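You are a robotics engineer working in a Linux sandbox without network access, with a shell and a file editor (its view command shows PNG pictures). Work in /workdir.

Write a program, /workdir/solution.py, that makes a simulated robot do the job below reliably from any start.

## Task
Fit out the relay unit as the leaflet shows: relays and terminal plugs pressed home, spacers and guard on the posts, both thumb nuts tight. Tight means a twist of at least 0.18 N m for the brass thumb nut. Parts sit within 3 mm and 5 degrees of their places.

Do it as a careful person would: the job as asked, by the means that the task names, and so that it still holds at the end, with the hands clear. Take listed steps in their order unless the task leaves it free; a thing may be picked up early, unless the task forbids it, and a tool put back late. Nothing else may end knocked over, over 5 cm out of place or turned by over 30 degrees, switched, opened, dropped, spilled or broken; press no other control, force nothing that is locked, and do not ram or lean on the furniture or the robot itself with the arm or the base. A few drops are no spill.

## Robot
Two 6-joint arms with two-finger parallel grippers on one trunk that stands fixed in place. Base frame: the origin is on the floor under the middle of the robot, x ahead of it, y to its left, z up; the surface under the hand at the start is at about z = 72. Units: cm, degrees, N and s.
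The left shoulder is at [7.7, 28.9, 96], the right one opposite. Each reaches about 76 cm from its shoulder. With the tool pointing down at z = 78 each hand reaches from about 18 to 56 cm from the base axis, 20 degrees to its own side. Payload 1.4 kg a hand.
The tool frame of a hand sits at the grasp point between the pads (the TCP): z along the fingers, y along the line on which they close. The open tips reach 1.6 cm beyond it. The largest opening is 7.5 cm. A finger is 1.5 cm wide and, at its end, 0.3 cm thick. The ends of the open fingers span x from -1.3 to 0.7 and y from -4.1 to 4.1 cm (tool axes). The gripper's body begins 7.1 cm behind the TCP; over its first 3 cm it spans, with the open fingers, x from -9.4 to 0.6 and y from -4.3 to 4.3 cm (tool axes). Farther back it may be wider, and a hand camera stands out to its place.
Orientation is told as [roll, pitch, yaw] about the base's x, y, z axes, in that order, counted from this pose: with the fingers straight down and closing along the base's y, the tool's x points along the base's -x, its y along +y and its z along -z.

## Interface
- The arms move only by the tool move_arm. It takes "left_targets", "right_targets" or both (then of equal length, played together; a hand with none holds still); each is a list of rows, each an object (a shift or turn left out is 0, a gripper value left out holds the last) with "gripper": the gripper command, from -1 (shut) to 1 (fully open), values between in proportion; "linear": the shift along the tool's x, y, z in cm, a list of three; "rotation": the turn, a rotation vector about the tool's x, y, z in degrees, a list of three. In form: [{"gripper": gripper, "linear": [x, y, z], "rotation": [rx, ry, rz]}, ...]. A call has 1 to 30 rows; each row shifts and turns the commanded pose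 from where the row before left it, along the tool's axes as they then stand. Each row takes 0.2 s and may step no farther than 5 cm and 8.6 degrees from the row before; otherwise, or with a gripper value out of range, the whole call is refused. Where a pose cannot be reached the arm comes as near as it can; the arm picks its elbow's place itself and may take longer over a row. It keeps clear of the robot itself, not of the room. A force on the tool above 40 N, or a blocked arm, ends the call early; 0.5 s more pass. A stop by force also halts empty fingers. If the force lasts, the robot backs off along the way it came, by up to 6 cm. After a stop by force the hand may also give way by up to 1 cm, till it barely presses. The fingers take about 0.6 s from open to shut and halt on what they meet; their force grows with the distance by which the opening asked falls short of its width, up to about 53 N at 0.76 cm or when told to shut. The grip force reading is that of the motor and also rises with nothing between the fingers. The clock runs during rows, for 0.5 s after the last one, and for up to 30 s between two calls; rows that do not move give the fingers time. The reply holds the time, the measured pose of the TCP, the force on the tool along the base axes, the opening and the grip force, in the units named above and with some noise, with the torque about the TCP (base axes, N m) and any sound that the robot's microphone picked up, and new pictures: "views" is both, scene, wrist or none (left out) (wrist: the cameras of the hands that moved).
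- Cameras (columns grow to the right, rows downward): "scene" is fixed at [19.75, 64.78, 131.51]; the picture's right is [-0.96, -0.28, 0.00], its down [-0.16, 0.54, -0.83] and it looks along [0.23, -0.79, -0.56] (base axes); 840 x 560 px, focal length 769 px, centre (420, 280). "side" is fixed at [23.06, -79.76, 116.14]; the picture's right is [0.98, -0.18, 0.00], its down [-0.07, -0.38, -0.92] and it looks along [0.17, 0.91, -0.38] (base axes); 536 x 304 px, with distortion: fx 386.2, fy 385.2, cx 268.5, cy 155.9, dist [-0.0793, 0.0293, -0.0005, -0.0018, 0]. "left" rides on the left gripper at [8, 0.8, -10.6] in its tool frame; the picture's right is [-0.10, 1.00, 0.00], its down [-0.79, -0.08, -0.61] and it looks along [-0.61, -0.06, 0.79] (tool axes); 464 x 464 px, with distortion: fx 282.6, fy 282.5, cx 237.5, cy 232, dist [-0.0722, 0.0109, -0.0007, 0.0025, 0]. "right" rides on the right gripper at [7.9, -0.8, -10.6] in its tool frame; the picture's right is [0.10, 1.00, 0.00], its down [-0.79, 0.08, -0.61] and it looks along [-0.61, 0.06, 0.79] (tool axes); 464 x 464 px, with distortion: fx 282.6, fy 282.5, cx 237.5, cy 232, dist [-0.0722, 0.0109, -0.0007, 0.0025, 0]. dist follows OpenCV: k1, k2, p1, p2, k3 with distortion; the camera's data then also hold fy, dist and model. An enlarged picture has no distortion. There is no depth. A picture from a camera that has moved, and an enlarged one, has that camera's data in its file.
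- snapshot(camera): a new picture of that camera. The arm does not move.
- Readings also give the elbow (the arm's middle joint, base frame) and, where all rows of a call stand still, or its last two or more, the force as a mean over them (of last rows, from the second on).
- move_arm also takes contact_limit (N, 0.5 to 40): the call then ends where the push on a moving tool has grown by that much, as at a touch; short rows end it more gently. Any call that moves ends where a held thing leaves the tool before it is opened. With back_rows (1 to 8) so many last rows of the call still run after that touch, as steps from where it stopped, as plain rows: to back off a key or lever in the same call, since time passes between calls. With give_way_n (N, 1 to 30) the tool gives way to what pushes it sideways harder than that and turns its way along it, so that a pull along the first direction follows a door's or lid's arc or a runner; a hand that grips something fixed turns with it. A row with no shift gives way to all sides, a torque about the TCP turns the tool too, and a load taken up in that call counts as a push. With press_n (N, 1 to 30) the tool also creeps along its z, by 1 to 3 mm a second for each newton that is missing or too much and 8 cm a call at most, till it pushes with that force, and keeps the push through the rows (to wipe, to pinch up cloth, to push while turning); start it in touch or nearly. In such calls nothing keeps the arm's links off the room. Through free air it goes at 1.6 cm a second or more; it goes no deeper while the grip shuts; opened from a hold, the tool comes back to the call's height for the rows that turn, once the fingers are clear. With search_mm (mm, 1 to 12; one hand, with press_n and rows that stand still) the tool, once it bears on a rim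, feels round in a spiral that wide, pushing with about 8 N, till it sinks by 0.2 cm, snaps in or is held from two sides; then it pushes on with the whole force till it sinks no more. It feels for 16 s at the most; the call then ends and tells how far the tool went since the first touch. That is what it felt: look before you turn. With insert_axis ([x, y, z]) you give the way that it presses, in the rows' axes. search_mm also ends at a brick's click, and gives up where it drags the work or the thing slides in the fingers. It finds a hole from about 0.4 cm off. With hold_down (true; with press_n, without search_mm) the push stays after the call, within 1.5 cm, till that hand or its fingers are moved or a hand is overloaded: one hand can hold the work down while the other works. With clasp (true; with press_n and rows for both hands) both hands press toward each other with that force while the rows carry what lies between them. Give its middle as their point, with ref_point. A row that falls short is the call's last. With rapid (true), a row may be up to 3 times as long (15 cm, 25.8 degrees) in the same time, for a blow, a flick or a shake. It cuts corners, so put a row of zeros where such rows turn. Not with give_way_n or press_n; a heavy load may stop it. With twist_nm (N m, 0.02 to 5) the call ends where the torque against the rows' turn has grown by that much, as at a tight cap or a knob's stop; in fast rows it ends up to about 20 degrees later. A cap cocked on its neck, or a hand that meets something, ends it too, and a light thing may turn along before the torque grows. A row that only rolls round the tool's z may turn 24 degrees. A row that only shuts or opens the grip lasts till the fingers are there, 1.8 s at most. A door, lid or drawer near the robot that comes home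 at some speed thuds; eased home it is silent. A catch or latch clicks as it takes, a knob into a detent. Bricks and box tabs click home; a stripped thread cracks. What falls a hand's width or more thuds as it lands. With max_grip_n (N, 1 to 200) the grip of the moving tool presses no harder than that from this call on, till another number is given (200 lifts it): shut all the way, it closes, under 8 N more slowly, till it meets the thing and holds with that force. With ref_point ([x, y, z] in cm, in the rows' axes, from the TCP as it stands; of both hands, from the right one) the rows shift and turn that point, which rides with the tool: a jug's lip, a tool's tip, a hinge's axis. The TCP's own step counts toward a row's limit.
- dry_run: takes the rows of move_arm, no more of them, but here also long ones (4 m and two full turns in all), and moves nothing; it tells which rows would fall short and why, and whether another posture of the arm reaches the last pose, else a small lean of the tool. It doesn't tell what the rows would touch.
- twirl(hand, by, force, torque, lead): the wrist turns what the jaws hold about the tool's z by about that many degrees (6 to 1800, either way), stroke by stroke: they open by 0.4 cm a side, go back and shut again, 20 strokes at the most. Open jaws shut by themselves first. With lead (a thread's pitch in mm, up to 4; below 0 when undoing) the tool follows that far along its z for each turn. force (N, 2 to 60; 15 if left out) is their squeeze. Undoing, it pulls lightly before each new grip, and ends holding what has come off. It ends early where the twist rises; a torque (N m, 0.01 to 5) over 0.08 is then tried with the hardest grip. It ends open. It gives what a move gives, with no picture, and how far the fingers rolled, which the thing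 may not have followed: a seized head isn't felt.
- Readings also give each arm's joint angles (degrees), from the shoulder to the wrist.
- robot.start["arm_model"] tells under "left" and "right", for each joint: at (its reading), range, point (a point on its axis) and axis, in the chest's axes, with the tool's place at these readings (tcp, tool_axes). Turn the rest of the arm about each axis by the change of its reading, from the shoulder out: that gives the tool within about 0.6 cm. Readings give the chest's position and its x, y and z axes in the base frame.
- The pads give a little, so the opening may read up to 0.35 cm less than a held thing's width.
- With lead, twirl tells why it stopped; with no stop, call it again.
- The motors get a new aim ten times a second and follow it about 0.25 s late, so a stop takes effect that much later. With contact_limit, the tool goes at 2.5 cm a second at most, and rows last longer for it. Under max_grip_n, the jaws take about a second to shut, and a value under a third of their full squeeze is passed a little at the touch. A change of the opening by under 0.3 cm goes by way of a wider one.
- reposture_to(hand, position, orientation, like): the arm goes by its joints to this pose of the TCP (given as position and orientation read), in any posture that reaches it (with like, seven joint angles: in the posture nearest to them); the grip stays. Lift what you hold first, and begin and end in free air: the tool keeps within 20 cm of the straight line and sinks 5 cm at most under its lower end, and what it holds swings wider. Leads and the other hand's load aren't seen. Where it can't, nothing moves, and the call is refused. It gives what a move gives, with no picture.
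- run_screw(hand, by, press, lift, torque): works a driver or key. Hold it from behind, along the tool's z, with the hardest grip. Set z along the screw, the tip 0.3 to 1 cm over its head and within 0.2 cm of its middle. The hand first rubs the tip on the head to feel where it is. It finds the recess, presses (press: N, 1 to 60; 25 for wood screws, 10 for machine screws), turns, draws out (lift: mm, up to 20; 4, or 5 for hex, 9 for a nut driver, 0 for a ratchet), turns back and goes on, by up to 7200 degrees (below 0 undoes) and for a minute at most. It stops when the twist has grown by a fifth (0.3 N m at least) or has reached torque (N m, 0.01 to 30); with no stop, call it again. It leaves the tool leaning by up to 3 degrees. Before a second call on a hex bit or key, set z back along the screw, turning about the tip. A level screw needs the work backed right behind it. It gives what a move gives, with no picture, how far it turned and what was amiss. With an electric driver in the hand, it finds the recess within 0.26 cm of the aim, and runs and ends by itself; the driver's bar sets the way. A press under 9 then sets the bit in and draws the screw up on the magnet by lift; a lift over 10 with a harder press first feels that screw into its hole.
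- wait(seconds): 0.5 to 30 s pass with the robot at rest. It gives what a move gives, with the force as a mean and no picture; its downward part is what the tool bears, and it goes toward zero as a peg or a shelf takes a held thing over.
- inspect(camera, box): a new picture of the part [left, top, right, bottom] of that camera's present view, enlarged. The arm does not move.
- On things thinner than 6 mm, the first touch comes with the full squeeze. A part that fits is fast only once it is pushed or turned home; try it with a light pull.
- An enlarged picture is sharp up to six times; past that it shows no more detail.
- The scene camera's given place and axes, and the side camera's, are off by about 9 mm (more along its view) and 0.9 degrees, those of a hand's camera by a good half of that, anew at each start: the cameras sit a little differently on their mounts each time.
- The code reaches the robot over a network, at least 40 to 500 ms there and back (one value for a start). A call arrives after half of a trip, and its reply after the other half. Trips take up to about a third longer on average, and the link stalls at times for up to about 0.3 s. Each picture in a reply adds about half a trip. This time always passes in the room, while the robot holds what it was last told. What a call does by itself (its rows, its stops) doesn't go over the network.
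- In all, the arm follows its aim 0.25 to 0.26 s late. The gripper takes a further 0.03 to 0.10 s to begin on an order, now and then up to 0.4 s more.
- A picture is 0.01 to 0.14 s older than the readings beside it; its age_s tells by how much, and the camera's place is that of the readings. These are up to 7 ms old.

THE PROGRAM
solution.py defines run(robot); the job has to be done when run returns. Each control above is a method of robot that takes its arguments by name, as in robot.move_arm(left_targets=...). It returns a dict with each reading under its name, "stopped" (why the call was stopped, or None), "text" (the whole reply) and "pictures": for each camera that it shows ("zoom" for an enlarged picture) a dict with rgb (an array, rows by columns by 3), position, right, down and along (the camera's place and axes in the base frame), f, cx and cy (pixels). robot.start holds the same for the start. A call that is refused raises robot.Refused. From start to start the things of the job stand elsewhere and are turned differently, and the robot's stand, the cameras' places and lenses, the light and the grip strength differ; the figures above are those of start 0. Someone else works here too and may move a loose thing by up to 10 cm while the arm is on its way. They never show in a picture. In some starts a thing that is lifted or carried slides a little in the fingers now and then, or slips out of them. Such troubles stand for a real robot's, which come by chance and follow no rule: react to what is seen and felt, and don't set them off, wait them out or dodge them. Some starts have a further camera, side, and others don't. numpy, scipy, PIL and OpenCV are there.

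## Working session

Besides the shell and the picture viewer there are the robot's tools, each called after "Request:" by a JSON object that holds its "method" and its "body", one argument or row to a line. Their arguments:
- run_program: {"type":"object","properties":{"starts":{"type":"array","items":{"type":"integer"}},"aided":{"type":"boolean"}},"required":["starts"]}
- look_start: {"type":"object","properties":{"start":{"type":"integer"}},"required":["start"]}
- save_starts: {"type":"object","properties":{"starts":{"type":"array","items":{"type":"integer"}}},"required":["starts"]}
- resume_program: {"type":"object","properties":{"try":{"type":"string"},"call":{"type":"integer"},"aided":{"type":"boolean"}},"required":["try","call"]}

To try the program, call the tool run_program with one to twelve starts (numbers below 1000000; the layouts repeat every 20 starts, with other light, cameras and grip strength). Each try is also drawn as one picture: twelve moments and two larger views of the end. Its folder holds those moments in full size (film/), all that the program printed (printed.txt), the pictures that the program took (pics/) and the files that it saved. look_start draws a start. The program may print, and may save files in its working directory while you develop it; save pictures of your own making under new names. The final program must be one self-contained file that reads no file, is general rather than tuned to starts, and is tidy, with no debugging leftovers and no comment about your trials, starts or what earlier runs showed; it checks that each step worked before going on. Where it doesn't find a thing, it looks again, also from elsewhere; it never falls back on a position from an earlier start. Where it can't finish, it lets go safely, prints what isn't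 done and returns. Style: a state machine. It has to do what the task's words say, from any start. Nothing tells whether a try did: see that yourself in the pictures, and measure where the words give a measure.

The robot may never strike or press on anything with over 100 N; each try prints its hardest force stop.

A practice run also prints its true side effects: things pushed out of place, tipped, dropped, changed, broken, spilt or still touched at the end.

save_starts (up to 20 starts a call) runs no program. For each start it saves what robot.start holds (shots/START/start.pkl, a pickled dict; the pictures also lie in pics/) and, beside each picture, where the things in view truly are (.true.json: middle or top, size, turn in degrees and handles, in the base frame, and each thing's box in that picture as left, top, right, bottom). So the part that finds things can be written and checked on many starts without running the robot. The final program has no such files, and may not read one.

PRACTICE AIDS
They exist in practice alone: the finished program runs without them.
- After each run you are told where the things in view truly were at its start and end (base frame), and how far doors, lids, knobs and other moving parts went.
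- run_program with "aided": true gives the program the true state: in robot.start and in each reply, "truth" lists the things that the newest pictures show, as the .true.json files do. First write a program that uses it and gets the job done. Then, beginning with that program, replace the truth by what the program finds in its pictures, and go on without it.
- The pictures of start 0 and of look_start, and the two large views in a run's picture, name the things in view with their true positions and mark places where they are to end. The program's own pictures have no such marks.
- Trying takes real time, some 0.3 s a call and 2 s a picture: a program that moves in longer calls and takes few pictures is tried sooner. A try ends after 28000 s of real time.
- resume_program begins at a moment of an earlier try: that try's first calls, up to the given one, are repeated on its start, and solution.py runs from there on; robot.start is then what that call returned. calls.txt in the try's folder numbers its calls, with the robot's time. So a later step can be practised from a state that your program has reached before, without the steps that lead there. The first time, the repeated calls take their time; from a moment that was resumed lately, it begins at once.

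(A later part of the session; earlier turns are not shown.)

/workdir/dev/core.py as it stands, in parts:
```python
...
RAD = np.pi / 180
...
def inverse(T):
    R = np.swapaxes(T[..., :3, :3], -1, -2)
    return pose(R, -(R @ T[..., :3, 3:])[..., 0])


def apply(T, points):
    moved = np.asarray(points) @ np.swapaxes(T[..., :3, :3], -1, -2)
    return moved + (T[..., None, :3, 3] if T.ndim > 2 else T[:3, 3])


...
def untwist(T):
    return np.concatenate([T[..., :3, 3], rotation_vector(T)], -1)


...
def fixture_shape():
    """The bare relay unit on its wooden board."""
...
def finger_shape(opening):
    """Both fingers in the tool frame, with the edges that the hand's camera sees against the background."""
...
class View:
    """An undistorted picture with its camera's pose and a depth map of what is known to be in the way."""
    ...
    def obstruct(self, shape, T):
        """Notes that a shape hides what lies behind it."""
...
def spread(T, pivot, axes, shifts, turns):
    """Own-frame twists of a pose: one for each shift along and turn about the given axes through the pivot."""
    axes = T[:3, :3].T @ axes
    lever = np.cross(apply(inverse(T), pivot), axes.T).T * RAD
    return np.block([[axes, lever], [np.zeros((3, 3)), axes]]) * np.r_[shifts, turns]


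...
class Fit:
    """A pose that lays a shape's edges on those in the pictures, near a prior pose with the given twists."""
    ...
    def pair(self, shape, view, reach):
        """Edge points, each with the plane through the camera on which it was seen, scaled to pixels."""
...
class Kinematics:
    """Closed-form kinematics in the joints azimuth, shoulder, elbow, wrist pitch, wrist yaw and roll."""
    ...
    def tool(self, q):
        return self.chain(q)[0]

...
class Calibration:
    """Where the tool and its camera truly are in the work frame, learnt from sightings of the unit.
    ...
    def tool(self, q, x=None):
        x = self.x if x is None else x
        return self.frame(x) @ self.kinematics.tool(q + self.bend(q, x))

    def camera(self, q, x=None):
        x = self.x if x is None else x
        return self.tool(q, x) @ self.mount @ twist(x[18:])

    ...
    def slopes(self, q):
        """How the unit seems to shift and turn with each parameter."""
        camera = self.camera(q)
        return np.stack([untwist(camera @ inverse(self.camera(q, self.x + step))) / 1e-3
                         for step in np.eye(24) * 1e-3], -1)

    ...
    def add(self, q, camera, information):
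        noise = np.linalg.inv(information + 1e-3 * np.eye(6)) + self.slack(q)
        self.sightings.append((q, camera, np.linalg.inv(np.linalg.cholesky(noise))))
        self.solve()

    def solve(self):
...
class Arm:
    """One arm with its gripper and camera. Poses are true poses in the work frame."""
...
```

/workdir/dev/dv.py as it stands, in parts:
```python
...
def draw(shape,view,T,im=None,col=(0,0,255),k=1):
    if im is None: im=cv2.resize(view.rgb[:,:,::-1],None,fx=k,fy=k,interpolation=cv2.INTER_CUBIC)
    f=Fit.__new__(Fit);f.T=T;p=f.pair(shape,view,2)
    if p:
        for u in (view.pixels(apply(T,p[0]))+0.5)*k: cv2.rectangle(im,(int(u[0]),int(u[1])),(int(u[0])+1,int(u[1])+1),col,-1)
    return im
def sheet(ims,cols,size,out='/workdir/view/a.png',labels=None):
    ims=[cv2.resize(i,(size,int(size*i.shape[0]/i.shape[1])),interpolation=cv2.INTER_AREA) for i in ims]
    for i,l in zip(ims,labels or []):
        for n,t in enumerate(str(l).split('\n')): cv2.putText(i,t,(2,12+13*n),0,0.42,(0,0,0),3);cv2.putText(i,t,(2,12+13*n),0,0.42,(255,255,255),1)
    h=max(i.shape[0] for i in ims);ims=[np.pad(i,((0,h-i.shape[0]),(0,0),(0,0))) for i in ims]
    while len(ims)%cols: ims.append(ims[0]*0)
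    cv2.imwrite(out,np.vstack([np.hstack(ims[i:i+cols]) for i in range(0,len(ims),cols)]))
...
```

```bash
cd /workdir; cat runs/009_start6/out.txt
```

```text
pic 0 right unit [4.43 -2.98 -0.52 -1.21 3.06 -0.22] sup 0.83 match 0.63 seen 1103 surprise 2.1 cpu 0.07
pic 1 right unit [0.18 -0.02 0.05 0.06 -0.04 -0.07] sup 0.88 match 0.60 seen 1068 surprise 1.1 cpu 0.09
pic 2 right unit [0.02 -0.00 -0.28 -0.35 0.17 -0.01] sup 0.80 match 0.55 seen 919 surprise 1.4 cpu 0.09
pic 3 right unit [-0.05 -0.17 -0.16 -0.25 -0.01 -0.01] sup 0.94 match 0.62 seen 1002 surprise 1.0 cpu 0.10
pic 4 right unit [-0.32 -0.14 0.13 -0.07 0.33 0.18] sup 0.90 match 0.67 seen 893 surprise 1.6 cpu 0.09
pic 5 right unit [0.21 0.44 0.06 0.29 -0.37 -0.03] sup 0.94 match 0.72 seen 734 surprise 2.3 cpu 0.09
pic 6 right unit [0.35 0.06 0.11 -0.13 -0.14 0.09] sup 0.95 match 0.74 seen 863 surprise 2.9 cpu 0.09
mount True [-0.53 0.08 0.36 0.22 -0.17 0.09] x [-0.48 0.23 -0.12 -3.05 0.69 -0.86 -0.00 0.05 0.06 0.57 0.20 0.00 -7.21 2.50 -0.05 -0.50 -0.96 -0.04]
pic 7 right unit [-0.06 -0.08 -0.04 -0.03 0.14 -0.07] sup 0.87 match 0.61 seen 693 surprise 1.1 cpu 0.08
pic 10 right unit [-0.02 -0.17 -0.08 -0.18 0.03 -0.06] sup 0.96 match 0.65 seen 1002 surprise 1.9 cpu 0.10
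pic 13 left unit [5.37 -3.46 0.58 0.12 -1.21 -2.68] sup 0.90 match 0.63 seen 778 surprise 1.8 cpu 0.06
pic 14 left unit [0.15 -0.28 0.10 -0.41 -0.36 -0.12] sup 0.91 match 0.67 seen 1091 surprise 1.6 cpu 0.10
pic 15 left unit [0.05 0.33 -0.15 0.23 -0.04 0.09] sup 0.88 match 0.63 seen 887 surprise 1.8 cpu 0.10
pic 16 left unit [0.47 0.11 0.01 0.10 -0.44 0.18] sup 0.97 match 0.76 seen 992 surprise 2.7 cpu 0.10
pic 17 left unit [-0.09 0.10 -0.44 -0.10 0.60 -0.15] sup 0.88 match 0.74 seen 987 surprise 2.7 cpu 0.10
pic 18 left unit [0.00 -0.35 -0.20 -0.44 -0.15 -0.05] sup 0.88 match 0.73 seen 834 surprise 2.7 cpu 0.09
pic 19 left unit [0.05 -0.26 -0.02 -0.24 -0.12 -0.11] sup 0.88 match 0.72 seen 862 surprise 2.9 cpu 0.10
mount True [0.04 0.46 -0.23 0.66 0.18 0.27] x [0.57 0.16 0.38 0.88 -1.15 -2.09 -0.00 0.05 0.10 0.91 -0.06 -0.00 -5.19 2.44 -0.80 -0.42 -1.08 0.05]
pic 20 left unit [-0.06 0.01 -0.04 -0.00 0.13 -0.02] sup 0.94 match 0.68 seen 570 surprise 0.6 cpu 0.09
pic 26 left unit [0.09 0.04 -0.03 0.05 -0.05 0.12] sup 0.96 match 0.78 seen 997 surprise 1.1 cpu 0.10
```

Request:
{"method": "run_program", "body": {
  "starts": [100,101,103,104,105,107,108,109,110,111,112,114],
  "aided": true
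}}

```text
start 100: the program ran to its end; ended at 65 s after 50 calls; force stops 0; side effects: none; picture: runs/010_start100/film.png
truly, at the start (base frame, cm): white spacer middle [57.4, 17.8, 74.4], turned -32.0 degrees; white spacer middle [28.9, 3.9, 72.6], turned 88.0 degrees; relay guard middle [37.5, -17.3, 74.6], turned -89.0 degrees; yellow relay middle [38.8, 10.5, 75.0], turned 74.0 degrees; yellow relay middle [40.6, 21.3, 74.1], turned 103.0 degrees; yellow relay middle [50.0, -17.7, 75.0], turned -121.0 degrees; orange terminal plug middle [30.2, -22.0, 73.0], turned 13.0 degrees; green terminal plug middle [52.2, -28.4, 73.0], turned -61.0 degrees; blue terminal plug middle [31.9, -10.1, 73.9], turned 63.0 degrees; brass thumb nut middle [35.6, 3.4, 73.5], turned -18.0 degrees; brass thumb nut middle [43.0, -22.4, 73.5], turned 68.0 degrees; relay unit middle [48.7, -0.3, 76.7], turned -90.0 degrees; relay unit leaflet middle [66.9, -2.8, 86.5], turned -90.0 degrees
truly, at the end (base frame, cm): white spacer middle [57.4, 17.8, 74.4], turned -32.0 degrees; white spacer middle [28.9, 3.9, 72.6], turned 88.0 degrees; relay guard middle [37.5, -17.3, 74.6], turned -89.0 degrees; yellow relay middle [38.8, 10.5, 75.0], turned 74.0 degrees; yellow relay middle [40.6, 21.3, 74.1], turned 103.0 degrees; yellow relay middle [50.0, -17.7, 75.0], turned -121.0 degrees; orange terminal plug middle [30.2, -22.0, 73.0], turned 13.0 degrees; green terminal plug middle [52.2, -28.4, 73.0], turned -61.0 degrees; blue terminal plug middle [31.9, -10.1, 73.9], turned 63.0 degrees; brass thumb nut middle [35.6, 3.4, 73.5], turned -18.0 degrees; brass thumb nut middle [43.0, -22.4, 73.5], turned 68.0 degrees; relay unit middle [48.7, -0.3, 76.7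], turned -90.0 degrees; relay unit leaflet middle [66.9, -2.8, 86.5], turned -90.0 degrees

start 101: the program ran to its end; ended at 62 s after 51 calls; force stops 0; side effects: none; picture: runs/010_start101/film.png
truly, at the start (base frame, cm): white spacer middle [29.1, -7.8, 74.4], turned 57.0 degrees; white spacer middle [31.0, 20.9, 74.4], turned -119.0 degrees; relay guard middle [37.1, -7.4, 73.7], turned -88.0 degrees; yellow relay middle [32.6, 10.0, 75.0], turned -121.0 degrees; yellow relay middle [57.6, 1.9, 73.0], turned 160.0 degrees; yellow relay middle [47.8, -14.7, 75.0], turned -131.0 degrees; orange terminal plug middle [29.7, -1.3, 72.7], turned 104.0 degrees; green terminal plug middle [51.5, 13.2, 73.9], turned -141.0 degrees; blue terminal plug middle [43.0, 13.4, 73.9], turned -89.0 degrees; brass thumb nut middle [58.4, -28.1, 72.6], turned -1.0 degrees; brass thumb nut middle [46.6, -26.6, 72.6], turned -1.0 degrees; relay unit middle [48.7, -0.3, 76.7], turned -90.0 degrees; relay unit leaflet middle [66.9, -2.8, 86.5], turned -90.0 degrees
truly, at the end (base frame, cm): white spacer middle [29.1, -7.8, 74.4], turned 57.0 degrees; white spacer middle [31.0, 20.9, 74.4], turned -119.0 degrees; relay guard middle [37.1, -7.4, 73.7], turned -88.0 degrees; yellow relay middle [32.6, 10.0, 75.0], turned -121.0 degrees; yellow relay middle [57.6, 1.9, 73.0], turned 160.0 degrees; yellow relay middle [47.8, -14.7, 75.0], turned -131.0 degrees; orange terminal plug middle [29.7, -1.3, 72.7], turned 104.0 degrees; green terminal plug middle [51.5, 13.2, 73.9], turned -141.0 degrees; blue terminal plug middle [43.0, 13.4, 73.9], turned -89.0 degrees; brass thumb nut middle [58.4, -28.1, 72.6], turned -1.0 degrees; brass thumb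 nut middle [46.6, -26.6, 72.6], turned -1.0 degrees; relay unit middle [48.7, -0.3, 76.7], turned -90.0 degrees; relay unit leaflet middle [66.9, -2.8, 86.5], turned -90.0 degrees

start 103: the program ran to its end; ended at 62 s after 50 calls; force stops 0; side effects: none; picture: runs/010_start103/film.png
truly, at the start (base frame, cm): white spacer middle [25.5, 9.0, 74.4], turned -120.0 degrees; white spacer middle [42.8, 10.6, 75.3], turned -60.0 degrees; relay guard middle [32.5, -22.3, 74.6], turned -89.0 degrees; yellow relay middle [55.1, 10.6, 73.3], turned -75.0 degrees; yellow relay middle [41.2, -21.4, 75.0], turned -98.0 degrees; yellow relay middle [48.1, -20.9, 75.0], turned 46.0 degrees; orange terminal plug middle [25.0, 3.1, 72.7], turned -108.0 degrees; green terminal plug middle [24.3, -15.1, 73.0], turned -14.0 degrees; blue terminal plug middle [27.1, -27.5, 73.9], turned 139.0 degrees; brass thumb nut middle [39.4, -32.3, 72.6], turned 170.0 degrees; brass thumb nut middle [31.9, -7.5, 73.5], turned 143.0 degrees; relay unit middle [43.7, -5.3, 76.7], turned -90.0 degrees; relay unit leaflet middle [61.4, -12.4, 86.5], turned -91.0 degrees
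truly, at the end (base frame, cm): white spacer middle [25.5, 9.0, 74.4], turned -120.0 degrees; white spacer middle [42.8, 10.6, 75.3], turned -60.0 degrees; relay guard middle [32.5, -22.3, 74.6], turned -89.0 degrees; yellow relay middle [55.1, 10.6, 73.3], turned -75.0 degrees; yellow relay middle [41.2, -21.4, 75.0], turned -98.0 degrees; yellow relay middle [48.1, -20.9, 75.0], turned 46.0 degrees; orange terminal plug middle [25.0, 3.1, 72.7], turned -108.0 degrees; green terminal plug middle [24.3, -15.1, 73.0], turned -14.0 degrees; blue terminal plug middle [27.1, -27.5, 73.9], turned 139.0 degrees; brass thumb nut middle [39.4, -32.3, 72.6], turned 170.0 degrees; brass thumb nut middle [31.9, -7.5, 73.5], turned 143.0 degrees; relay unit middle [43.7, -5.3, 76.7], turned -90.0 degrees; relay unit leaflet middle [61.4, -12.4, 86.5], turned -91.0 degrees

start 104: the program ran to its end; ended at 84 s after 51 calls; force stops 0; side effects: none; picture: runs/010_start104/film.png
truly, at the start (base frame, cm): white spacer middle [38.8, 5.3, 75.3], turned -152.0 degrees; white spacer middle [59.8, 25.5, 74.4], turned 66.0 degrees; relay guard middle [37.5, -12.3, 74.6], turned -89.0 degrees; yellow relay middle [37.4, 14.6, 75.0], turned 23.0 degrees; yellow relay middle [36.7, 9.5, 75.0], turned 10.0 degrees; yellow relay middle [37.7, 21.5, 75.0], turned -105.0 degrees; orange terminal plug middle [46.6, 19.3, 73.9], turned -49.0 degrees; green terminal plug middle [47.9, -21.4, 73.6], turned -73.0 degrees; blue terminal plug middle [44.5, -15.7, 73.9], turned 167.0 degrees; brass thumb nut middle [30.5, 9.0, 72.8], turned 44.0 degrees; brass thumb nut middle [51.9, -12.9, 73.5], turned -159.0 degrees; relay unit middle [48.7, 4.7, 76.7],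 turned -90.0 degrees; relay unit leaflet middle [67.1, 0.3, 86.5], turned -91.0 degrees
truly, at the end (base frame, cm): white spacer middle [38.8, 5.3, 75.3], turned -152.0 degrees; white spacer middle [59.8, 25.5, 74.4], turned 66.0 degrees; relay guard middle [37.5, -12.3, 74.6], turned -89.0 degrees; yellow relay middle [37.4, 14.6, 75.0], turned 23.0 degrees; yellow relay middle [36.7, 9.5, 75.0], turned 10.0 degrees; yellow relay middle [37.7, 21.5, 75.0], turned -105.0 degrees; orange terminal plug middle [46.6, 19.3, 73.9], turned -49.0 degrees; green terminal plug middle [47.9, -21.4, 73.6], turned -73.0 degrees; blue terminal plug middle [44.5, -15.7, 73.9], turned 167.0 degrees; brass thumb nut middle [30.5, 9.0, 72.8], turned 44.0 degrees; brass thumb nut middle [51.9, -12.9, 73.5], turned -159.0 degrees; relay unit middle [48.7, 4.7, 76.7], turned -90.0 degrees; relay unit leaflet middle [67.1, 0.3, 86.5], turned -91.0 degrees

start 105: the program ran to its end; ended at 86 s after 50 calls; force stops 0; side effects: none; picture: runs/010_start105/film.png
truly, at the start (base frame, cm): white spacer middle [37.7, 9.6, 75.3], turned -137.0 degrees; white spacer middle [51.7, 25.8, 74.4], turned -150.0 degrees; relay guard middle [38.1, -8.8, 74.6], turned -86.0 degrees; yellow relay middle [46.0, 26.9, 74.1], turned -44.0 degrees; yellow relay middle [51.5, 21.3, 75.0], turned 72.0 degrees; yellow relay middle [57.4, 15.1, 74.1], turned -10.0 degrees; orange terminal plug middle [33.8, 9.4, 73.9], turned -179.0 degrees; green terminal plug middle [56.6, -11.7, 73.6], turned 17.0 degrees; blue terminal plug middle [37.8, 16.7, 73.9], turned 51.0 degrees; brass thumb nut middle [45.6, 19.2, 73.5], turned -157.0 degrees; brass thumb nut middle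 [49.0, -11.1, 73.5], turned -85.0 degrees; relay unit middle [48.7, 4.7, 76.7], turned -90.0 degrees; relay unit leaflet middle [66.9, 2.2, 86.5], turned -90.0 degrees
truly, at the end (base frame, cm): white spacer middle [37.7, 9.6, 75.3], turned -137.0 degrees; white spacer middle [51.7, 25.8, 74.4], turned -150.0 degrees; relay guard middle [38.1, -8.8, 74.6], turned -86.0 degrees; yellow relay middle [46.0, 26.9, 74.1], turned -44.0 degrees; yellow relay middle [51.5, 21.3, 75.0], turned 72.0 degrees; yellow relay middle [57.4, 15.1, 74.1], turned -10.0 degrees; orange terminal plug middle [33.8, 9.4, 73.9], turned -179.0 degrees; green terminal plug middle [56.6, -11.7, 73.6], turned 17.0 degrees; blue terminal plug middle [37.8, 16.7, 73.9], turned 51.0 degrees; brass thumb nut middle [45.6, 19.2, 73.5], turned -157.0 degrees; brass thumb nut middle [49.0, -11.1, 73.5], turned -85.0 degrees; relay unit middle [48.7, 4.7, 76.7], turned -90.0 degrees; relay unit leaflet middle [66.9, 2.2, 86.5], turned -90.0 degrees

start 107: the program ran to its end; ended at 69 s after 52 calls; force stops 0; side effects: none; picture: runs/010_start107/film.png
truly, at the start (base frame, cm): white spacer middle [51.7, -19.9, 74.4], turned -43.0 degrees; white spacer middle [43.4, -19.0, 75.3], turned -143.0 degrees; relay guard middle [32.5, -19.0, 74.6], turned -103.0 degrees; yellow relay middle [47.5, 13.4, 75.0], turned 108.0 degrees; yellow relay middle [34.9, 5.3, 75.0], turned 174.0 degrees; yellow relay middle [38.2, 18.1, 73.3], turned 23.0 degrees; orange terminal plug middle [33.3, -6.0, 73.9], turned 136.0 degrees; green terminal plug middle [24.3, -4.1, 72.7], turned 117.0 degrees; blue terminal plug middle [42.5, 8.1, 73.9], turned -174.0 degrees; brass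 thumb nut middle [37.9, -33.4, 72.6], turned -78.0 degrees; brass thumb nut middle [52.3, -7.4, 72.6], turned 0.0 degrees; relay unit middle [43.7, -5.3, 76.7], turned -90.0 degrees; relay unit leaflet middle [61.9, -7.8, 86.5], turned -90.0 degrees
truly, at the end (base frame, cm): white spacer middle [51.7, -19.9, 74.4], turned -43.0 degrees; white spacer middle [43.4, -19.0, 75.3], turned -143.0 degrees; relay guard middle [32.5, -19.0, 74.6], turned -103.0 degrees; yellow relay middle [47.5, 13.4, 75.0], turned 108.0 degrees; yellow relay middle [34.9, 5.3, 75.0], turned 174.0 degrees; yellow relay middle [38.2, 18.1, 73.3], turned 23.0 degrees; orange terminal plug middle [33.3, -6.0, 73.9], turned 136.0 degrees; green terminal plug middle [24.3, -4.1, 72.7], turned 117.0 degrees; blue terminal plug middle [42.5, 8.1, 73.9], turned -174.0 degrees; brass thumb nut middle [37.9, -33.4, 72.6], turned -78.0 degrees; brass thumb nut middle [52.3, -7.4, 72.6], turned 0.0 degrees; relay unit middle [43.7, -5.3, 76.7], turned -90.0 degrees; relay unit leaflet middle [61.9, -7.8, 86.5], turned -90.0 degrees

start 108: the program crashed; ended at 21 s after 16 calls; force stops 0; side effects: none; picture: runs/010_start108/film.png
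truly, at the start (base frame, cm): white spacer middle [48.2, -15.1, 75.3], turned -171.0 degrees; white spacer middle [45.7, 21.0, 74.4], turned -17.0 degrees; relay guard middle [42.5, -17.3, 74.6], turned -89.0 degrees; yellow relay middle [55.1, 14.1, 75.0], turned 41.0 degrees; yellow relay middle [41.3, -4.5, 75.0], turned -40.0 degrees; yellow relay middle [45.2, 7.2, 75.0], turned 6.0 degrees; orange terminal plug middle [42.6, 1.1, 73.9], turned -84.0 degrees; green terminal plug middle [53.7, -26.2, 73.6], turned 141.0 degrees; blue terminal plug middle [34.1, -12.6, 72.7], turned 86.0 degrees; brass thumb nut middle [61.4, -16.6, 72.8], turned 44.0 degrees; brass thumb nut middle [38.2, 13.8, 73.5], turned -67.0 degrees
truly, at the end (base frame, cm): white spacer middle [48.2, -15.1, 75.3], turned -171.0 degrees; white spacer middle [45.7, 21.0, 74.4], turned -17.0 degrees; relay guard middle [42.5, -17.3, 74.6], turned -89.0 degrees; yellow relay middle [55.1, 14.1, 75.0], turned 41.0 degrees; yellow relay middle [41.3, -4.5, 75.0], turned -40.0 degrees; yellow relay middle [45.2, 7.2, 75.0], turned 6.0 degrees; orange terminal plug middle [42.6, 1.1, 73.9], turned -84.0 degrees; green terminal plug middle [53.7, -26.2, 73.6], turned 141.0 degrees; blue terminal plug middle [34.1, -12.6, 72.7], turned 86.0 degrees; brass thumb nut middle [61.4, -16.6, 72.8], turned 44.0 degrees; brass thumb nut middle [38.2, 13.8, 73.5], turned -67.0 degrees; relay unit middle [53.7, -0.3, 76.7], turned -90.0 degrees; relay unit leaflet middle [72.6, -3.0, 86.5], turned -90.0 degrees
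Traceback (most recent call last):
  File "solution.py", line 1054, in run
    U=[t for t in robot.start['truth'] if t['name']=='relay unit'][0]['centre']
      ~~~~~~~~~~~~~~~~~~~~~~~~~~~~~~~~~~~~~~~~~~~~~~~~~~~~~~~~~~~~^^^
IndexError: list index out of range

start 109: the program ran to its end; ended at 68 s after 51 calls; force stops 0; side effects: none; picture: runs/010_start109/film.png
truly, at the start (base frame, cm): white spacer middle [30.2, -4.5, 74.4], turned -147.0 degrees; white spacer middle [35.0, 0.0, 75.3], turned 37.0 degrees; relay guard middle [36.8, -12.3, 74.6], turned -87.0 degrees; yellow relay middle [47.9, 26.3, 74.1], turned 177.0 degrees; yellow relay middle [34.9, 16.1, 75.0], turned -67.0 degrees; yellow relay middle [57.8, 20.8, 73.3], turned 117.0 degrees; orange terminal plug middle [44.5, -8.6, 73.9], turned -94.0 degrees; green terminal plug middle [52.5, 26.6, 72.7], turned -177.0 degrees; blue terminal plug middle [43.8, 20.3, 73.9], turned -64.0 degrees; brass thumb nut middle [28.8, 4.2, 72.6], turned -63.0 degrees; brass thumb nut middle [49.5, -23.4, 72.6], turned -168.0 degrees; relay unit middle [48.7, 4.7, 76.7], turned -90.0 degrees; relay unit leaflet middle [66.6, 2.5, 86.5], turned -91.0 degrees
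truly, at the end (base frame, cm): white spacer middle [30.2, -4.5, 74.4], turned -147.0 degrees; white spacer middle [35.0, 0.0, 75.3], turned 37.0 degrees; relay guard middle [36.8, -12.3, 74.6], turned -87.0 degrees; yellow relay middle [47.9, 26.3, 74.1], turned 177.0 degrees; yellow relay middle [34.9, 16.1, 75.0], turned -67.0 degrees; yellow relay middle [57.8, 20.8, 73.3], turned 117.0 degrees; orange terminal plug middle [44.5, -8.6, 73.9], turned -94.0 degrees; green terminal plug middle [52.5, 26.6, 72.7], turned -177.0 degrees; blue terminal plug middle [43.8, 20.3, 73.9], turned -64.0 degrees; brass thumb nut middle [28.8, 4.2, 72.6], turned -63.0 degrees; brass thumb nut middle [49.5, -23.4, 72.6], turned -168.0 degrees; relay unit middle [48.7, 4.7, 76.7], turned -90.0 degrees; relay unit leaflet middle [66.6, 2.5, 86.5], turned -91.0 degrees

start 110: the program ran to its end; ended at 63 s after 50 calls; force stops 0; side effects: none; picture: runs/010_start110/film.png
truly, at the start (base frame, cm): white spacer middle [35.1, 14.3, 75.3], turned 163.0 degrees; white spacer middle [30.3, 7.9, 75.3], turned 58.0 degrees; relay guard middle [32.5, -12.3, 74.6], turned -93.0 degrees; yellow relay middle [27.5, 23.5, 75.0], turned 114.0 degrees; yellow relay middle [42.0, 26.8, 73.0], turned -24.0 degrees; yellow relay middle [34.8, 7.5, 75.0], turned 112.0 degrees; orange terminal plug middle [44.4, -14.5, 73.9], turned -62.0 degrees; green terminal plug middle [51.4, 16.2, 73.6], turned -153.0 degrees; blue terminal plug middle [24.0, -5.2, 72.7], turned -55.0 degrees; brass thumb nut middle [25.0, 11.8, 72.6], turned 58.0 degrees; brass thumb nut middle [38.7, 19.3, 73.5], turned 72.0 degrees; relay unit middle [43.7, 4.7, 76.7], turned -90.0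 degrees; relay unit leaflet middle [61.8, -0.1, 86.5], turned -91.0 degrees
truly, at the end (base frame, cm): white spacer middle [35.1, 14.3, 75.3], turned 163.0 degrees; white spacer middle [30.3, 7.9, 75.3], turned 58.0 degrees; relay guard middle [32.5, -12.3, 74.6], turned -93.0 degrees; yellow relay middle [27.5, 23.5, 75.0], turned 114.0 degrees; yellow relay middle [42.0, 26.8, 73.0], turned -24.0 degrees; yellow relay middle [34.8, 7.5, 75.0], turned 112.0 degrees; orange terminal plug middle [44.4, -14.5, 73.9], turned -62.0 degrees; green terminal plug middle [51.4, 16.2, 73.6], turned -153.0 degrees; blue terminal plug middle [24.0, -5.2, 72.7], turned -55.0 degrees; brass thumb nut middle [25.0, 11.8, 72.6], turned 58.0 degrees; brass thumb nut middle [38.7, 19.3, 73.5], turned 72.0 degrees; relay unit middle [43.7, 4.7, 76.7], turned -90.0 degrees; relay unit leaflet middle [61.8, -0.1, 86.5], turned -91.0 degrees

start 111: the program ran to its end; ended at 66 s after 50 calls; force stops 0; side effects: none; picture: runs/010_start111/film.png
truly, at the start (base frame, cm): white spacer middle [58.3, 26.3, 74.4], turned 13.0 degrees; white spacer middle [39.0, -15.8, 75.3], turned 55.0 degrees; relay guard middle [32.5, -12.3, 74.6], turned -89.0 degrees; yellow relay middle [34.5, 1.1, 75.0], turned 51.0 degrees; yellow relay middle [23.8, 0.5, 74.1], turned 177.0 degrees; yellow relay middle [39.0, 18.3, 75.0], turned 45.0 degrees; orange terminal plug middle [43.0, -10.9, 73.9], turned 175.0 degrees; green terminal plug middle [26.8, -19.8, 73.9], turned 137.0 degrees; blue terminal plug middle [25.3, 16.5, 73.5], turned 125.0 degrees; brass thumb nut middle [51.3, -8.7, 73.0], turned 30.0 degrees; brass thumb nut middle [32.9, 10.9, 73.5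], turned -131.0 degrees; relay unit middle [43.7, 4.7, 76.7], turned -90.0 degrees; relay unit leaflet middle [61.9, 2.2, 86.5], turned -90.0 degrees
truly, at the end (base frame, cm): white spacer middle [58.3, 26.3, 74.4], turned 13.0 degrees; white spacer middle [39.0, -15.8, 75.3], turned 55.0 degrees; relay guard middle [32.5, -12.3, 74.6], turned -89.0 degrees; yellow relay middle [34.5, 1.1, 75.0], turned 51.0 degrees; yellow relay middle [23.8, 0.5, 74.1], turned 177.0 degrees; yellow relay middle [39.0, 18.3, 75.0], turned 45.0 degrees; orange terminal plug middle [43.0, -10.9, 73.9], turned 175.0 degrees; green terminal plug middle [26.8, -19.8, 73.9], turned 137.0 degrees; blue terminal plug middle [25.3, 16.5, 73.5], turned 125.0 degrees; brass thumb nut middle [51.3, -8.7, 73.0], turned 30.0 degrees; brass thumb nut middle [32.9, 10.9, 73.5], turned -131.0 degrees; relay unit middle [43.7, 4.7, 76.7], turned -90.0 degrees; relay unit leaflet middle [61.9, 2.2, 86.5], turned -90.0 degrees

start 112: the program ran to its end; ended at 63 s after 50 calls; force stops 0; side effects: none; picture: runs/010_start112/film.png
truly, at the start (base frame, cm): white spacer middle [37.5, 5.6, 75.3], turned 132.0 degrees; white spacer middle [30.6, 17.8, 74.4], turned -117.0 degrees; relay guard middle [40.0, -14.9, 74.2], turned -90.0 degrees; yellow relay middle [48.8, -13.9, 75.0], turned 155.0 degrees; yellow relay middle [48.2, 15.1, 75.0], turned -66.0 degrees; yellow relay middle [54.5, 15.0, 75.0], turned 97.0 degrees; orange terminal plug middle [29.5, -12.9, 73.0], turned 19.0 degrees; green terminal plug middle [51.2, -22.0, 73.9], turned 114.0 degrees; blue terminal plug middle [54.2, -17.2, 73.9], turned -157.0 degrees; brass thumb nut middle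 [30.4, 5.0, 72.8], turned 60.0 degrees; brass thumb nut middle [46.3, -28.1, 72.6], turned -150.0 degrees; relay unit middle [48.7, -0.3, 76.7], turned -90.0 degrees; relay unit leaflet middle [67.5, -5.9, 86.5], turned -91.0 degrees
truly, at the end (base frame, cm): white spacer middle [37.5, 5.6, 75.3], turned 132.0 degrees; white spacer middle [30.6, 17.8, 74.4], turned -117.0 degrees; relay guard middle [40.0, -14.9, 74.2], turned -90.0 degrees; yellow relay middle [48.8, -13.9, 75.0], turned 155.0 degrees; yellow relay middle [48.2, 15.1, 75.0], turned -66.0 degrees; yellow relay middle [54.5, 15.0, 75.0], turned 97.0 degrees; orange terminal plug middle [29.5, -12.9, 73.0], turned 19.0 degrees; green terminal plug middle [51.2, -22.0, 73.9], turned 114.0 degrees; blue terminal plug middle [54.2, -17.2, 73.9], turned -157.0 degrees; brass thumb nut middle [30.4, 5.0, 72.8], turned 60.0 degrees; brass thumb nut middle [46.3, -28.1, 72.6], turned -150.0 degrees; relay unit middle [48.7, -0.3, 76.7], turned -90.0 degrees; relay unit leaflet middle [67.5, -5.9, 86.5], turned -91.0 degrees

start 114: the program ran to its end; ended at 79 s after 50 calls; force stops 0; side effects: none; picture: runs/010_start114/film.png
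truly, at the start (base frame, cm): white spacer middle [52.3, 5.2, 75.3], turned 54.0 degrees; white spacer middle [43.7, 5.3, 75.3], turned 140.0 degrees; relay guard middle [41.9, -27.1, 74.6], turned -93.0 degrees; yellow relay middle [35.6, 12.0, 74.1], turned -155.0 degrees; yellow relay middle [44.0, 12.4, 74.1], turned -168.0 degrees; yellow relay middle [42.8, -2.7, 75.0], turned -121.0 degrees; orange terminal plug middle [34.8, 1.5, 73.0], turned -66.0 degrees; green terminal plug middle [53.4, -38.6, 73.0], turned -96.0 degrees; blue terminal plug middle [42.0, -15.0, 73.9], turned -117.0 degrees; brass thumb nut middle [35.2, -20.3, 72.6], turned 112.0 degrees; brass thumb nut middle [56.3, -30.8, 73.5], turned 162.0 degrees; relay unit middle [53.7, -10.3, 76.7], turned -90.0 degrees; relay unit leaflet middle [70.8, -14.5, 86.5], turned -87.0 degrees
truly, at the end (base frame, cm): white spacer middle [52.3, 5.2, 75.3], turned 54.0 degrees; white spacer middle [43.7, 5.3, 75.3], turned 140.0 degrees; relay guard middle [41.9, -27.1, 74.6], turned -93.0 degrees; yellow relay middle [35.6, 12.0, 74.1], turned -155.0 degrees; yellow relay middle [44.0, 12.4, 74.1], turned -168.0 degrees; yellow relay middle [42.8, -2.7, 75.0], turned -121.0 degrees; orange terminal plug middle [34.8, 1.5, 73.0], turned -66.0 degrees; green terminal plug middle [53.4, -38.6, 73.0], turned -96.0 degrees; blue terminal plug middle [42.0, -15.0, 73.9], turned -117.0 degrees; brass thumb nut middle [35.2, -20.3, 72.6], turned 112.0 degrees; brass thumb nut middle [56.3, -30.8, 73.5], turned 162.0 degrees; relay unit middle [53.7, -10.3, 76.7], turned -90.0 degrees; relay unit leaflet middle [70.8, -14.5, 86.5], turned -87.0 degrees
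```

```bash
cd /workdir; grep -c . runs/010_*/out.txt | tr '\n' ' '; grep -h -E "NOT|FAIL|mount" runs/010_*/out.txt | cut -c1-200; cat runs/010_*/out.txt | grep sup | awk '{for(i=1;i<=NF;i++) if($i=="sup") print $(i+1),$(i+3),$(i+7)}' | sort -n | head -8
```

```text
runs/010_start100/out.txt:20 runs/010_start101/out.txt:20 runs/010_start103/out.txt:20 runs/010_start104/out.txt:20 runs/010_start105/out.txt:20 runs/010_start107/out.txt:20 runs/010_start108/out.txt:8 runs/010_start109/out.txt:20 runs/010_start110/out.txt:20 runs/010_start111/out.txt:20 runs/010_start112/out.txt:20 runs/010_start114/out.txt:20 mount True [-0.04 0.46 -0.04 -0.25 -0.06 -0.15] x [-0.76 1.56 1.17 0.30 1.72 0.64 0.00 0.05 0.28 -0.35 -0.47 0.00 0.79 -1.96 -1.32 0.02 -0.88 -0.07]
mount True [-0.37 -0.03 -0.52 0.41 -0.11 0.26] x [-0.15 -0.08 -0.68 -3.05 -0.83 -3.25 -0.00 0.09 0.04 0.58 -0.35 -0.00 -2.10 -1.92 -0.22 -0.34 -1.14 -0.01]
mount True [0.09 0.47 1.15 0.02 0.19 0.47] x [0.37 0.30 0.53 -0.43 -1.51 2.08 -0.00 0.07 0.15 0.43 -0.19 0.00 -0.15 -2.52 -0.16 0.02 -1.03 0.03]
mount True [0.41 -0.03 -0.02 0.40 -0.05 -0.32] x [-0.11 -0.08 -0.21 -1.39 0.13 1.40 0.00 0.03 0.17 1.14 0.15 0.00 -0.99 -2.74 -0.11 -0.28 -0.91 -0.01]
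mount True [0.21 0.62 0.95 0.21 0.01 -0.10] x [-0.25 0.45 0.69 -1.21 0.25 0.86 0.00 0.10 -0.02 0.72 0.22 0.00 3.93 2.45 0.02 -0.25 -1.11 -0.02]
mount True [0.40 -0.10 -0.45 0.16 0.08 0.14] x [-0.18 -0.59 -0.38 -1.93 1.55 -1.40 0.00 0.03 0.06 0.93 0.27 -0.00 3.46 2.24 0.13 0.02 -0.75 -0.02]
mount True [0.07 -0.52 -0.38 0.60 -0.18 -0.18] x [-0.51 0.20 0.08 0.53 1.46 4.63 0.00 0.07 0.15 0.43 0.67 -0.00 -0.26 -8.06 0.20 -0.11 -0.71 -0.05]
mount True [0.33 -0.36 0.53 0.71 0.05 0.38] x [-0.15 0.88 0.76 0.00 0.04 -1.16 0.00 0.05 0.18 0.40 -0.09 0.00 -0.02 -7.43 -0.37 -0.07 -0.87 -0.01]
mount True [0.16 0.26 -0.25 0.19 0.26 0.39] x [-0.95 0.35 -0.18 0.56 2.79 0.23 0.00 0.07 0.14 0.47 0.33 0.00 -0.45 -7.86 -0.09 -0.47 -0.76 -0.09]
mount True [0.22 0.17 0.29 0.36 0.02 0.21] x [0.11 1.00 0.51 -3.27 -2.11 3.81 -0.00 0.08 0.12 0.59 -0.29 -0.00 -1.58 -7.32 -0.24 -0.07 -0.89 0.01]
mount True [0.34 0.27 0.37 0.02 0.15 0.36] x [0.19 1.10 0.98 -0.25 -0.94 -0.42 -0.00 0.11 -0.05 0.66 0.23 0.00 4.39 2.62 -0.21 -0.17 -0.95 0.02]
mount True [-0.62 -0.18 -0.25 0.66 -0.05 0.46] x [-0.40 0.63 0.21 -1.60 1.80 1.98 -0.00 0.10 0.17 0.58 -0.01 0.00 3.96 2.02 -0.05 -0.46 -0.93 -0.04]
mount True [0.22 0.13 0.21 0.04 -0.04 -0.31] x [-0.32 0.66 -0.73 -1.31 1.29 2.08 -0.00 0.09 0.10 0.52 0.04 -0.00 -6.63 -2.94 -0.46 -0.23 -1.08 -0.03]
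mount True [0.50 -0.20 -0.34 -0.23 -0.19 -0.57] x [-0.12 0.52 -0.67 -0.26 0.24 2.69 -0.00 0.07 0.10 0.48 0.14 0.00 -1.08 -7.79 -0.35 -0.32 -0.91 -0.01]
mount True [-0.39 -0.34 -0.66 0.62 -0.42 -0.80] x [-0.38 0.26 -0.36 -2.22 2.24 0.19 -0.00 0.04 0.02 0.50 0.17 -0.00 -1.82 -7.94 -0.31 -0.14 -0.49 -0.03]
mount True [-0.17 -0.11 0.02 0.47 0.13 0.07] x [0.25 0.52 -0.07 0.44 -1.39 -0.69 -0.00 0.07 0.09 0.52 0.55 0.00 4.45 -7.39 -0.21 -0.05 -0.62 0.02]
mount True [0.65 0.01 -0.13 -0.05 0.10 -0.06] x [-0.07 0.89 0.69 1.07 -0.24 -3.04 0.00 0.07 0.07 0.60 0.22 0.00 5.18 -7.29 -0.36 -0.15 -0.63 -0.01]
mount True [0.48 -0.58 -1.49 -0.01 0.12 -0.01] x [0.42 0.44 0.75 1.45 -1.29 3.40 -0.00 0.03 0.20 0.09 -0.41 0.00 6.07 -7.28 -0.73 0.19 -0.69 0.04]
mount True [-0.32 0.44 0.18 0.50 -0.21 -0.21] x [0.30 0.19 1.01 2.14 0.44 -4.00 -0.00 0.04 -0.05 0.58 0.26 0.00 5.19 -7.46 -0.49 -0.08 -1.00 0.03]
mount True [0.10 -0.50 -1.01 -0.23 0.08 -0.21] x [-0.91 1.49 0.33 -0.27 2.74 1.87 0.00 0.16 0.20 0.73 0.01 0.00 -0.45 -2.96 -0.25 -0.26 -1.51 -0.08]
mount True [-0.17 -0.33 -0.44 0.24 0.12 0.28] x [-0.37 -0.09 -0.15 -0.28 0.40 -2.21 0.00 0.01 0.11 0.58 0.02 -0.00 -0.60 -2.31 -0.23 -0.08 -0.72 -0.03]
mount True [0.08 -0.33 0.08 0.31 -0.08 -0.19] x [-0.15 0.86 0.24 0.07 0.22 0.15 0.00 0.10 0.14 0.81 0.10 -0.00 -5.34 7.32 -0.03 -0.11 -0.89 -0.01]
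mount True [-0.13 -0.22 0.11 0.20 0.25 0.10] x [0.11 -0.64 0.63 0.74 0.33 -0.81 0.00 -0.01 0.09 0.70 -0.05 0.00 -5.02 7.42 -0.08 -0.05 -0.82 0.01]
0.75 0.70 0.6
0.75 0.71 1.3
0.76 0.62 2.1
0.76 0.63 0.7
0.77 0.58 2.7
0.77 0.69 1.4
0.77 0.71 1.8
0.77 0.73 1.3
```

```bash
cd /workdir/dev; cat >> dv.py <<'EOF'
def load(run):
    out=[]
    with open(f'{run}/log.pkl','rb') as f:
        while True:
            try: out.append(pickle.load(f))
            except EOFError: return out
def view_of(l,T=None):
    v=View(dict(rgb=cv2.imdecode(l['png'],1),f=l['f'],cx=l['c'][0]+.5,cy=l['c'][1]+.5),l['T'] if T is None else T,l['grey']);v.n=l['n'];return v
EOF
cat > t9.py <<'EOF'
from dv import *
D=[]
for run in sorted(glob.glob('../runs/010_*')+glob.glob('../runs/009_*')):
    L=load(run);st=L[0]['start'];U=[t for t in st['truth'] if t['name']=='relay unit']
    for side in('left','right'):
        m=[l for l in L if l['kind']=='mount' and l['side']==side]
        if not m or not U: continue
        c=Calibration(Kinematics(st,side),m[0]['mount']);c.sigma[18:]=(0.02,0.02,0.02,0.1,0.1,0.1);c.origin=np.r_[U[0]['centre'][:2],73.96]
        S=[l for l in L if l['kind']=='unit' and l['side']==side]
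        for l in S: c.add(l['q'],l['camera'],l['information'])
        q,cams,W=map(np.array,zip(*c.sightings));miss=untwist(c.camera(q)@inverse(cams));J=c.slopes(q)
        y=miss+J@c.x
        Tt=c.tool(q);lash=np.array([l['trail'] for l in S])/Arm.FRICTION
        # misses about the tool
        A=np.array([np.linalg.inv(spread(np.eye(4),T[:3,3],np.eye(3),[1]*3,[1]*3)) for T in Tt])
        D.append(dict(J=A@J,y=(A@y[...,None])[...,0],lash=lash,N=A@np.linalg.inv(np.array([l['information'] for l in S]))@A.transpose(0,2,1),side=side,q=q))
print(len(D),'picture noise',np.sqrt(np.median([np.diag(n) for d in D for n in d['N']],0)))
for name in('plain','lash'):
    n=24+6*(name=='lash');mu=np.zeros(n);sg=np.r_[Calibration.SIGMA[:18],.1,.1,.1,.3,.3,.3,[.2]*6][:n];R=np.array([.06]*3+[.16]*3)
    for it in range(150):
        X=[];V=[];E=[];Hs=0;gs=0
        for d in D:
            J=d['J'] if n==24 else np.concatenate([d['J'],d['J'][:,:,:6]*d['lash'][:,None]],2)
            Jw=(J/R[:,None]).reshape(-1,n);y=(d['y']/R).ravel();C=np.linalg.inv(Jw.T@Jw+np.diag(sg**-2));x=C@Jw.T@(y-Jw@mu)
            K=np.linalg.inv(np.eye(len(y))+Jw*sg**2@Jw.T);Hs=Hs+Jw.T@K@Jw;gs=gs+Jw.T@K@y
            X.append(x);V.append(np.diag(C));E+=list((d['y']-J@(x+mu))**2+np.einsum('nij,jk,nik->ni',J,C,J))
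        mu=np.linalg.solve(Hs+np.diag(np.r_[[1]*6,[4]*6,[1]*(n-12)]),gs);sg=np.sqrt(np.mean(np.array(X)**2+V,0));R=np.sqrt(np.mean(E,0))
    np.set_printoptions(formatter={'float':lambda x:f'{x:.3f}'});print(name,'\nmean',mu,'\nsd',sg,'\nres',R)
EOF
python3 t9.py
```

```text
24 picture noise [0.14 0.10 0.11 0.26 0.41 0.21]
plain 
mean [-0.122 0.663 -0.131 -0.042 0.352 0.441 0.000 0.063 0.213 0.520 -0.063 0.031 0.332 0.060 -0.694 -0.273 -1.000 -0.047 -0.019 0.004 -0.161 -0.335 0.233 -0.300] 
sd [0.255 0.036 0.230 1.563 1.280 2.276 0.010 0.007 0.014 0.205 0.479 0.010 0.681 0.233 0.180 0.188 0.093 0.345 0.063 0.104 0.296 0.139 0.058 0.246] 
res [0.066 0.071 0.071 0.109 0.121 0.091]
lash 
mean [-0.103 0.676 -0.089 0.093 0.349 0.459 0.000 0.062 0.163 0.506 -0.103 0.040 0.274 0.064 -0.788 -0.279 -0.930 -0.058 -0.035 0.068 -0.177 -0.352 0.248 -0.309 -0.057 0.006 0.003 -0.002 -0.036 -0.003] 
sd [0.220 0.040 0.208 1.588 1.291 2.275 0.010 0.012 0.016 0.218 0.486 0.010 0.679 0.242 0.210 0.112 0.149 0.334 0.063 0.109 0.299 0.141 0.058 0.230 0.007 0.004 0.009 0.011 0.007 0.003] 
res [0.063 0.065 0.068 0.101 0.126 0.080]
```

```bash
cd /workdir/dev; cat > t10.py <<'EOF'
from dv import *
F=fixture_shape()
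def normal_eq(v):
    f=Fit(F,[v],np.eye(4),np.eye(4),np.eye(6)*5,(3,2.5));P,N,O,S,Sh=f.pair(F,v,2.5)
    miss=(apply(f.T,P)*N).sum(1)-O;own=N@f.T[:3,:3];J=np.c_[own,np.cross(P,own)*RAD];w=S*Sh/(1+(miss/0.8)**2)**2
    X=apply(inverse(v.T)@f.T,P);ac=(N@v.T[:3,:3]*X[:,2:])[:,:2]/v.f;x=X[:,:2]/X[:,2:]
    K=np.c_[(ac*x).sum(1)*v.f/100,ac,(ac*x).sum(1)*(x*x).sum(1)*v.f/100]
    return J,K,miss,w,P,own
for run in sorted(glob.glob('../runs/010_*'))[:7]:
    L=load(run)
    for side in('right','left'):
        A=np.zeros((4,4));b=np.zeros(4);rr=[]
        for u in [l for l in L if l['kind']=='unit' and l['side']==side]:
            v=view_of([l for l in L if l['kind']=='pic' and l['n']==u['n']][0]);v.obstruct(finger_shape(7.5),[l for l in L if l['kind']=='pic' and l['n']==u['n']][0]['tool']);v.T=u['camera']
            J,K,r,w,_,_=normal_eq(v);JW=J.T*w;Hi=np.linalg.inv(JW@J);B=JW@K;A+=(K.T*w)@K-B.T@Hi@B;b+=(K.T*w)@r-B.T@Hi@(JW@r);rr.append(np.sqrt((w*r*r).sum()/w.sum()))
        if rr: print(run[-3:],side,v.f,v.c,'f% cx cy k1%',-np.linalg.solve(A,b),'f only',-b[0]/A[0,0],'rms',np.mean(rr).round(2))
L=load('../runs/010_start101');P=[l for l in L if l['kind']=='pic'];ims=[]
for side in('right','left'):
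    m=[l for l in L if l['kind']=='mount' and l['side']==side][0];vs=[view_of(l,m['mount']) for l in P if l['side']==side and l['point'] is None][:7]
    v=vs[0];v.rgb=np.median([x.rgb for x in vs],0).astype(np.uint8);s=finger_shape(7.5);s.solids=[];ims.append(draw(s,v,np.eye(4),k=2)[200:800])
sheet(ims,2,800)
EOF
python3 t10.py
```

```text
100 right 255.4 [238.40 230.70] f% cx cy k1% [-0.81 -0.17 -1.02 -0.15] f only -0.37188310311914097 rms 0.26
100 left 255.4 [238.40 230.70] f% cx cy k1% [-0.90 -0.05 -1.42 -0.06] f only -0.44730619889918616 rms 0.29
101 right 255.4 [238.40 230.70] f% cx cy k1% [-1.18 -0.47 -1.66 -0.08] f only -0.5768975283770365 rms 0.33
101 left 255.4 [238.40 230.70] f% cx cy k1% [-1.48 -0.55 -2.77 0.03] f only -0.5278334844071049 rms 0.37
103 right 255.4 [238.40 230.70] f% cx cy k1% [-1.11 -0.36 -1.79 -0.12] f only -0.4233573866683425 rms 0.32
103 left 255.4 [238.40 230.70] f% cx cy k1% [-0.97 -0.24 -1.39 -0.08] f only -0.4409384763516901 rms 0.32
104 right 255.4 [238.40 230.70] f% cx cy k1% [-0.92 -0.15 -1.46 -0.05] f only -0.42334436257655017 rms 0.3
104 left 255.4 [238.40 230.70] f% cx cy k1% [-0.99 -0.11 -1.59 -0.00] f only -0.428288249865018 rms 0.3
105 right 255.4 [238.40 230.70] f% cx cy k1% [-0.97 -0.23 -1.38 -0.19] f only -0.4113804165834917 rms 0.27
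105 left 255.4 [238.40 230.70] f% cx cy k1% [-0.92 -0.27 -1.28 -0.11] f only -0.45332375418850657 rms 0.31
107 right 255.4 [238.40 230.70] f% cx cy k1% [-0.96 -0.45 -1.29 -0.21] f only -0.3769583003081788 rms 0.28
107 left 255.4 [238.40 230.70] f% cx cy k1% [-1.26 -0.25 -2.24 0.02] f only -0.536197387590125 rms 0.36
108 right 255.4 [238.40 230.70] f% cx cy k1% [-1.02 0.04 -2.48 -0.12] f only -0.030928796031966705 rms 0.25
```

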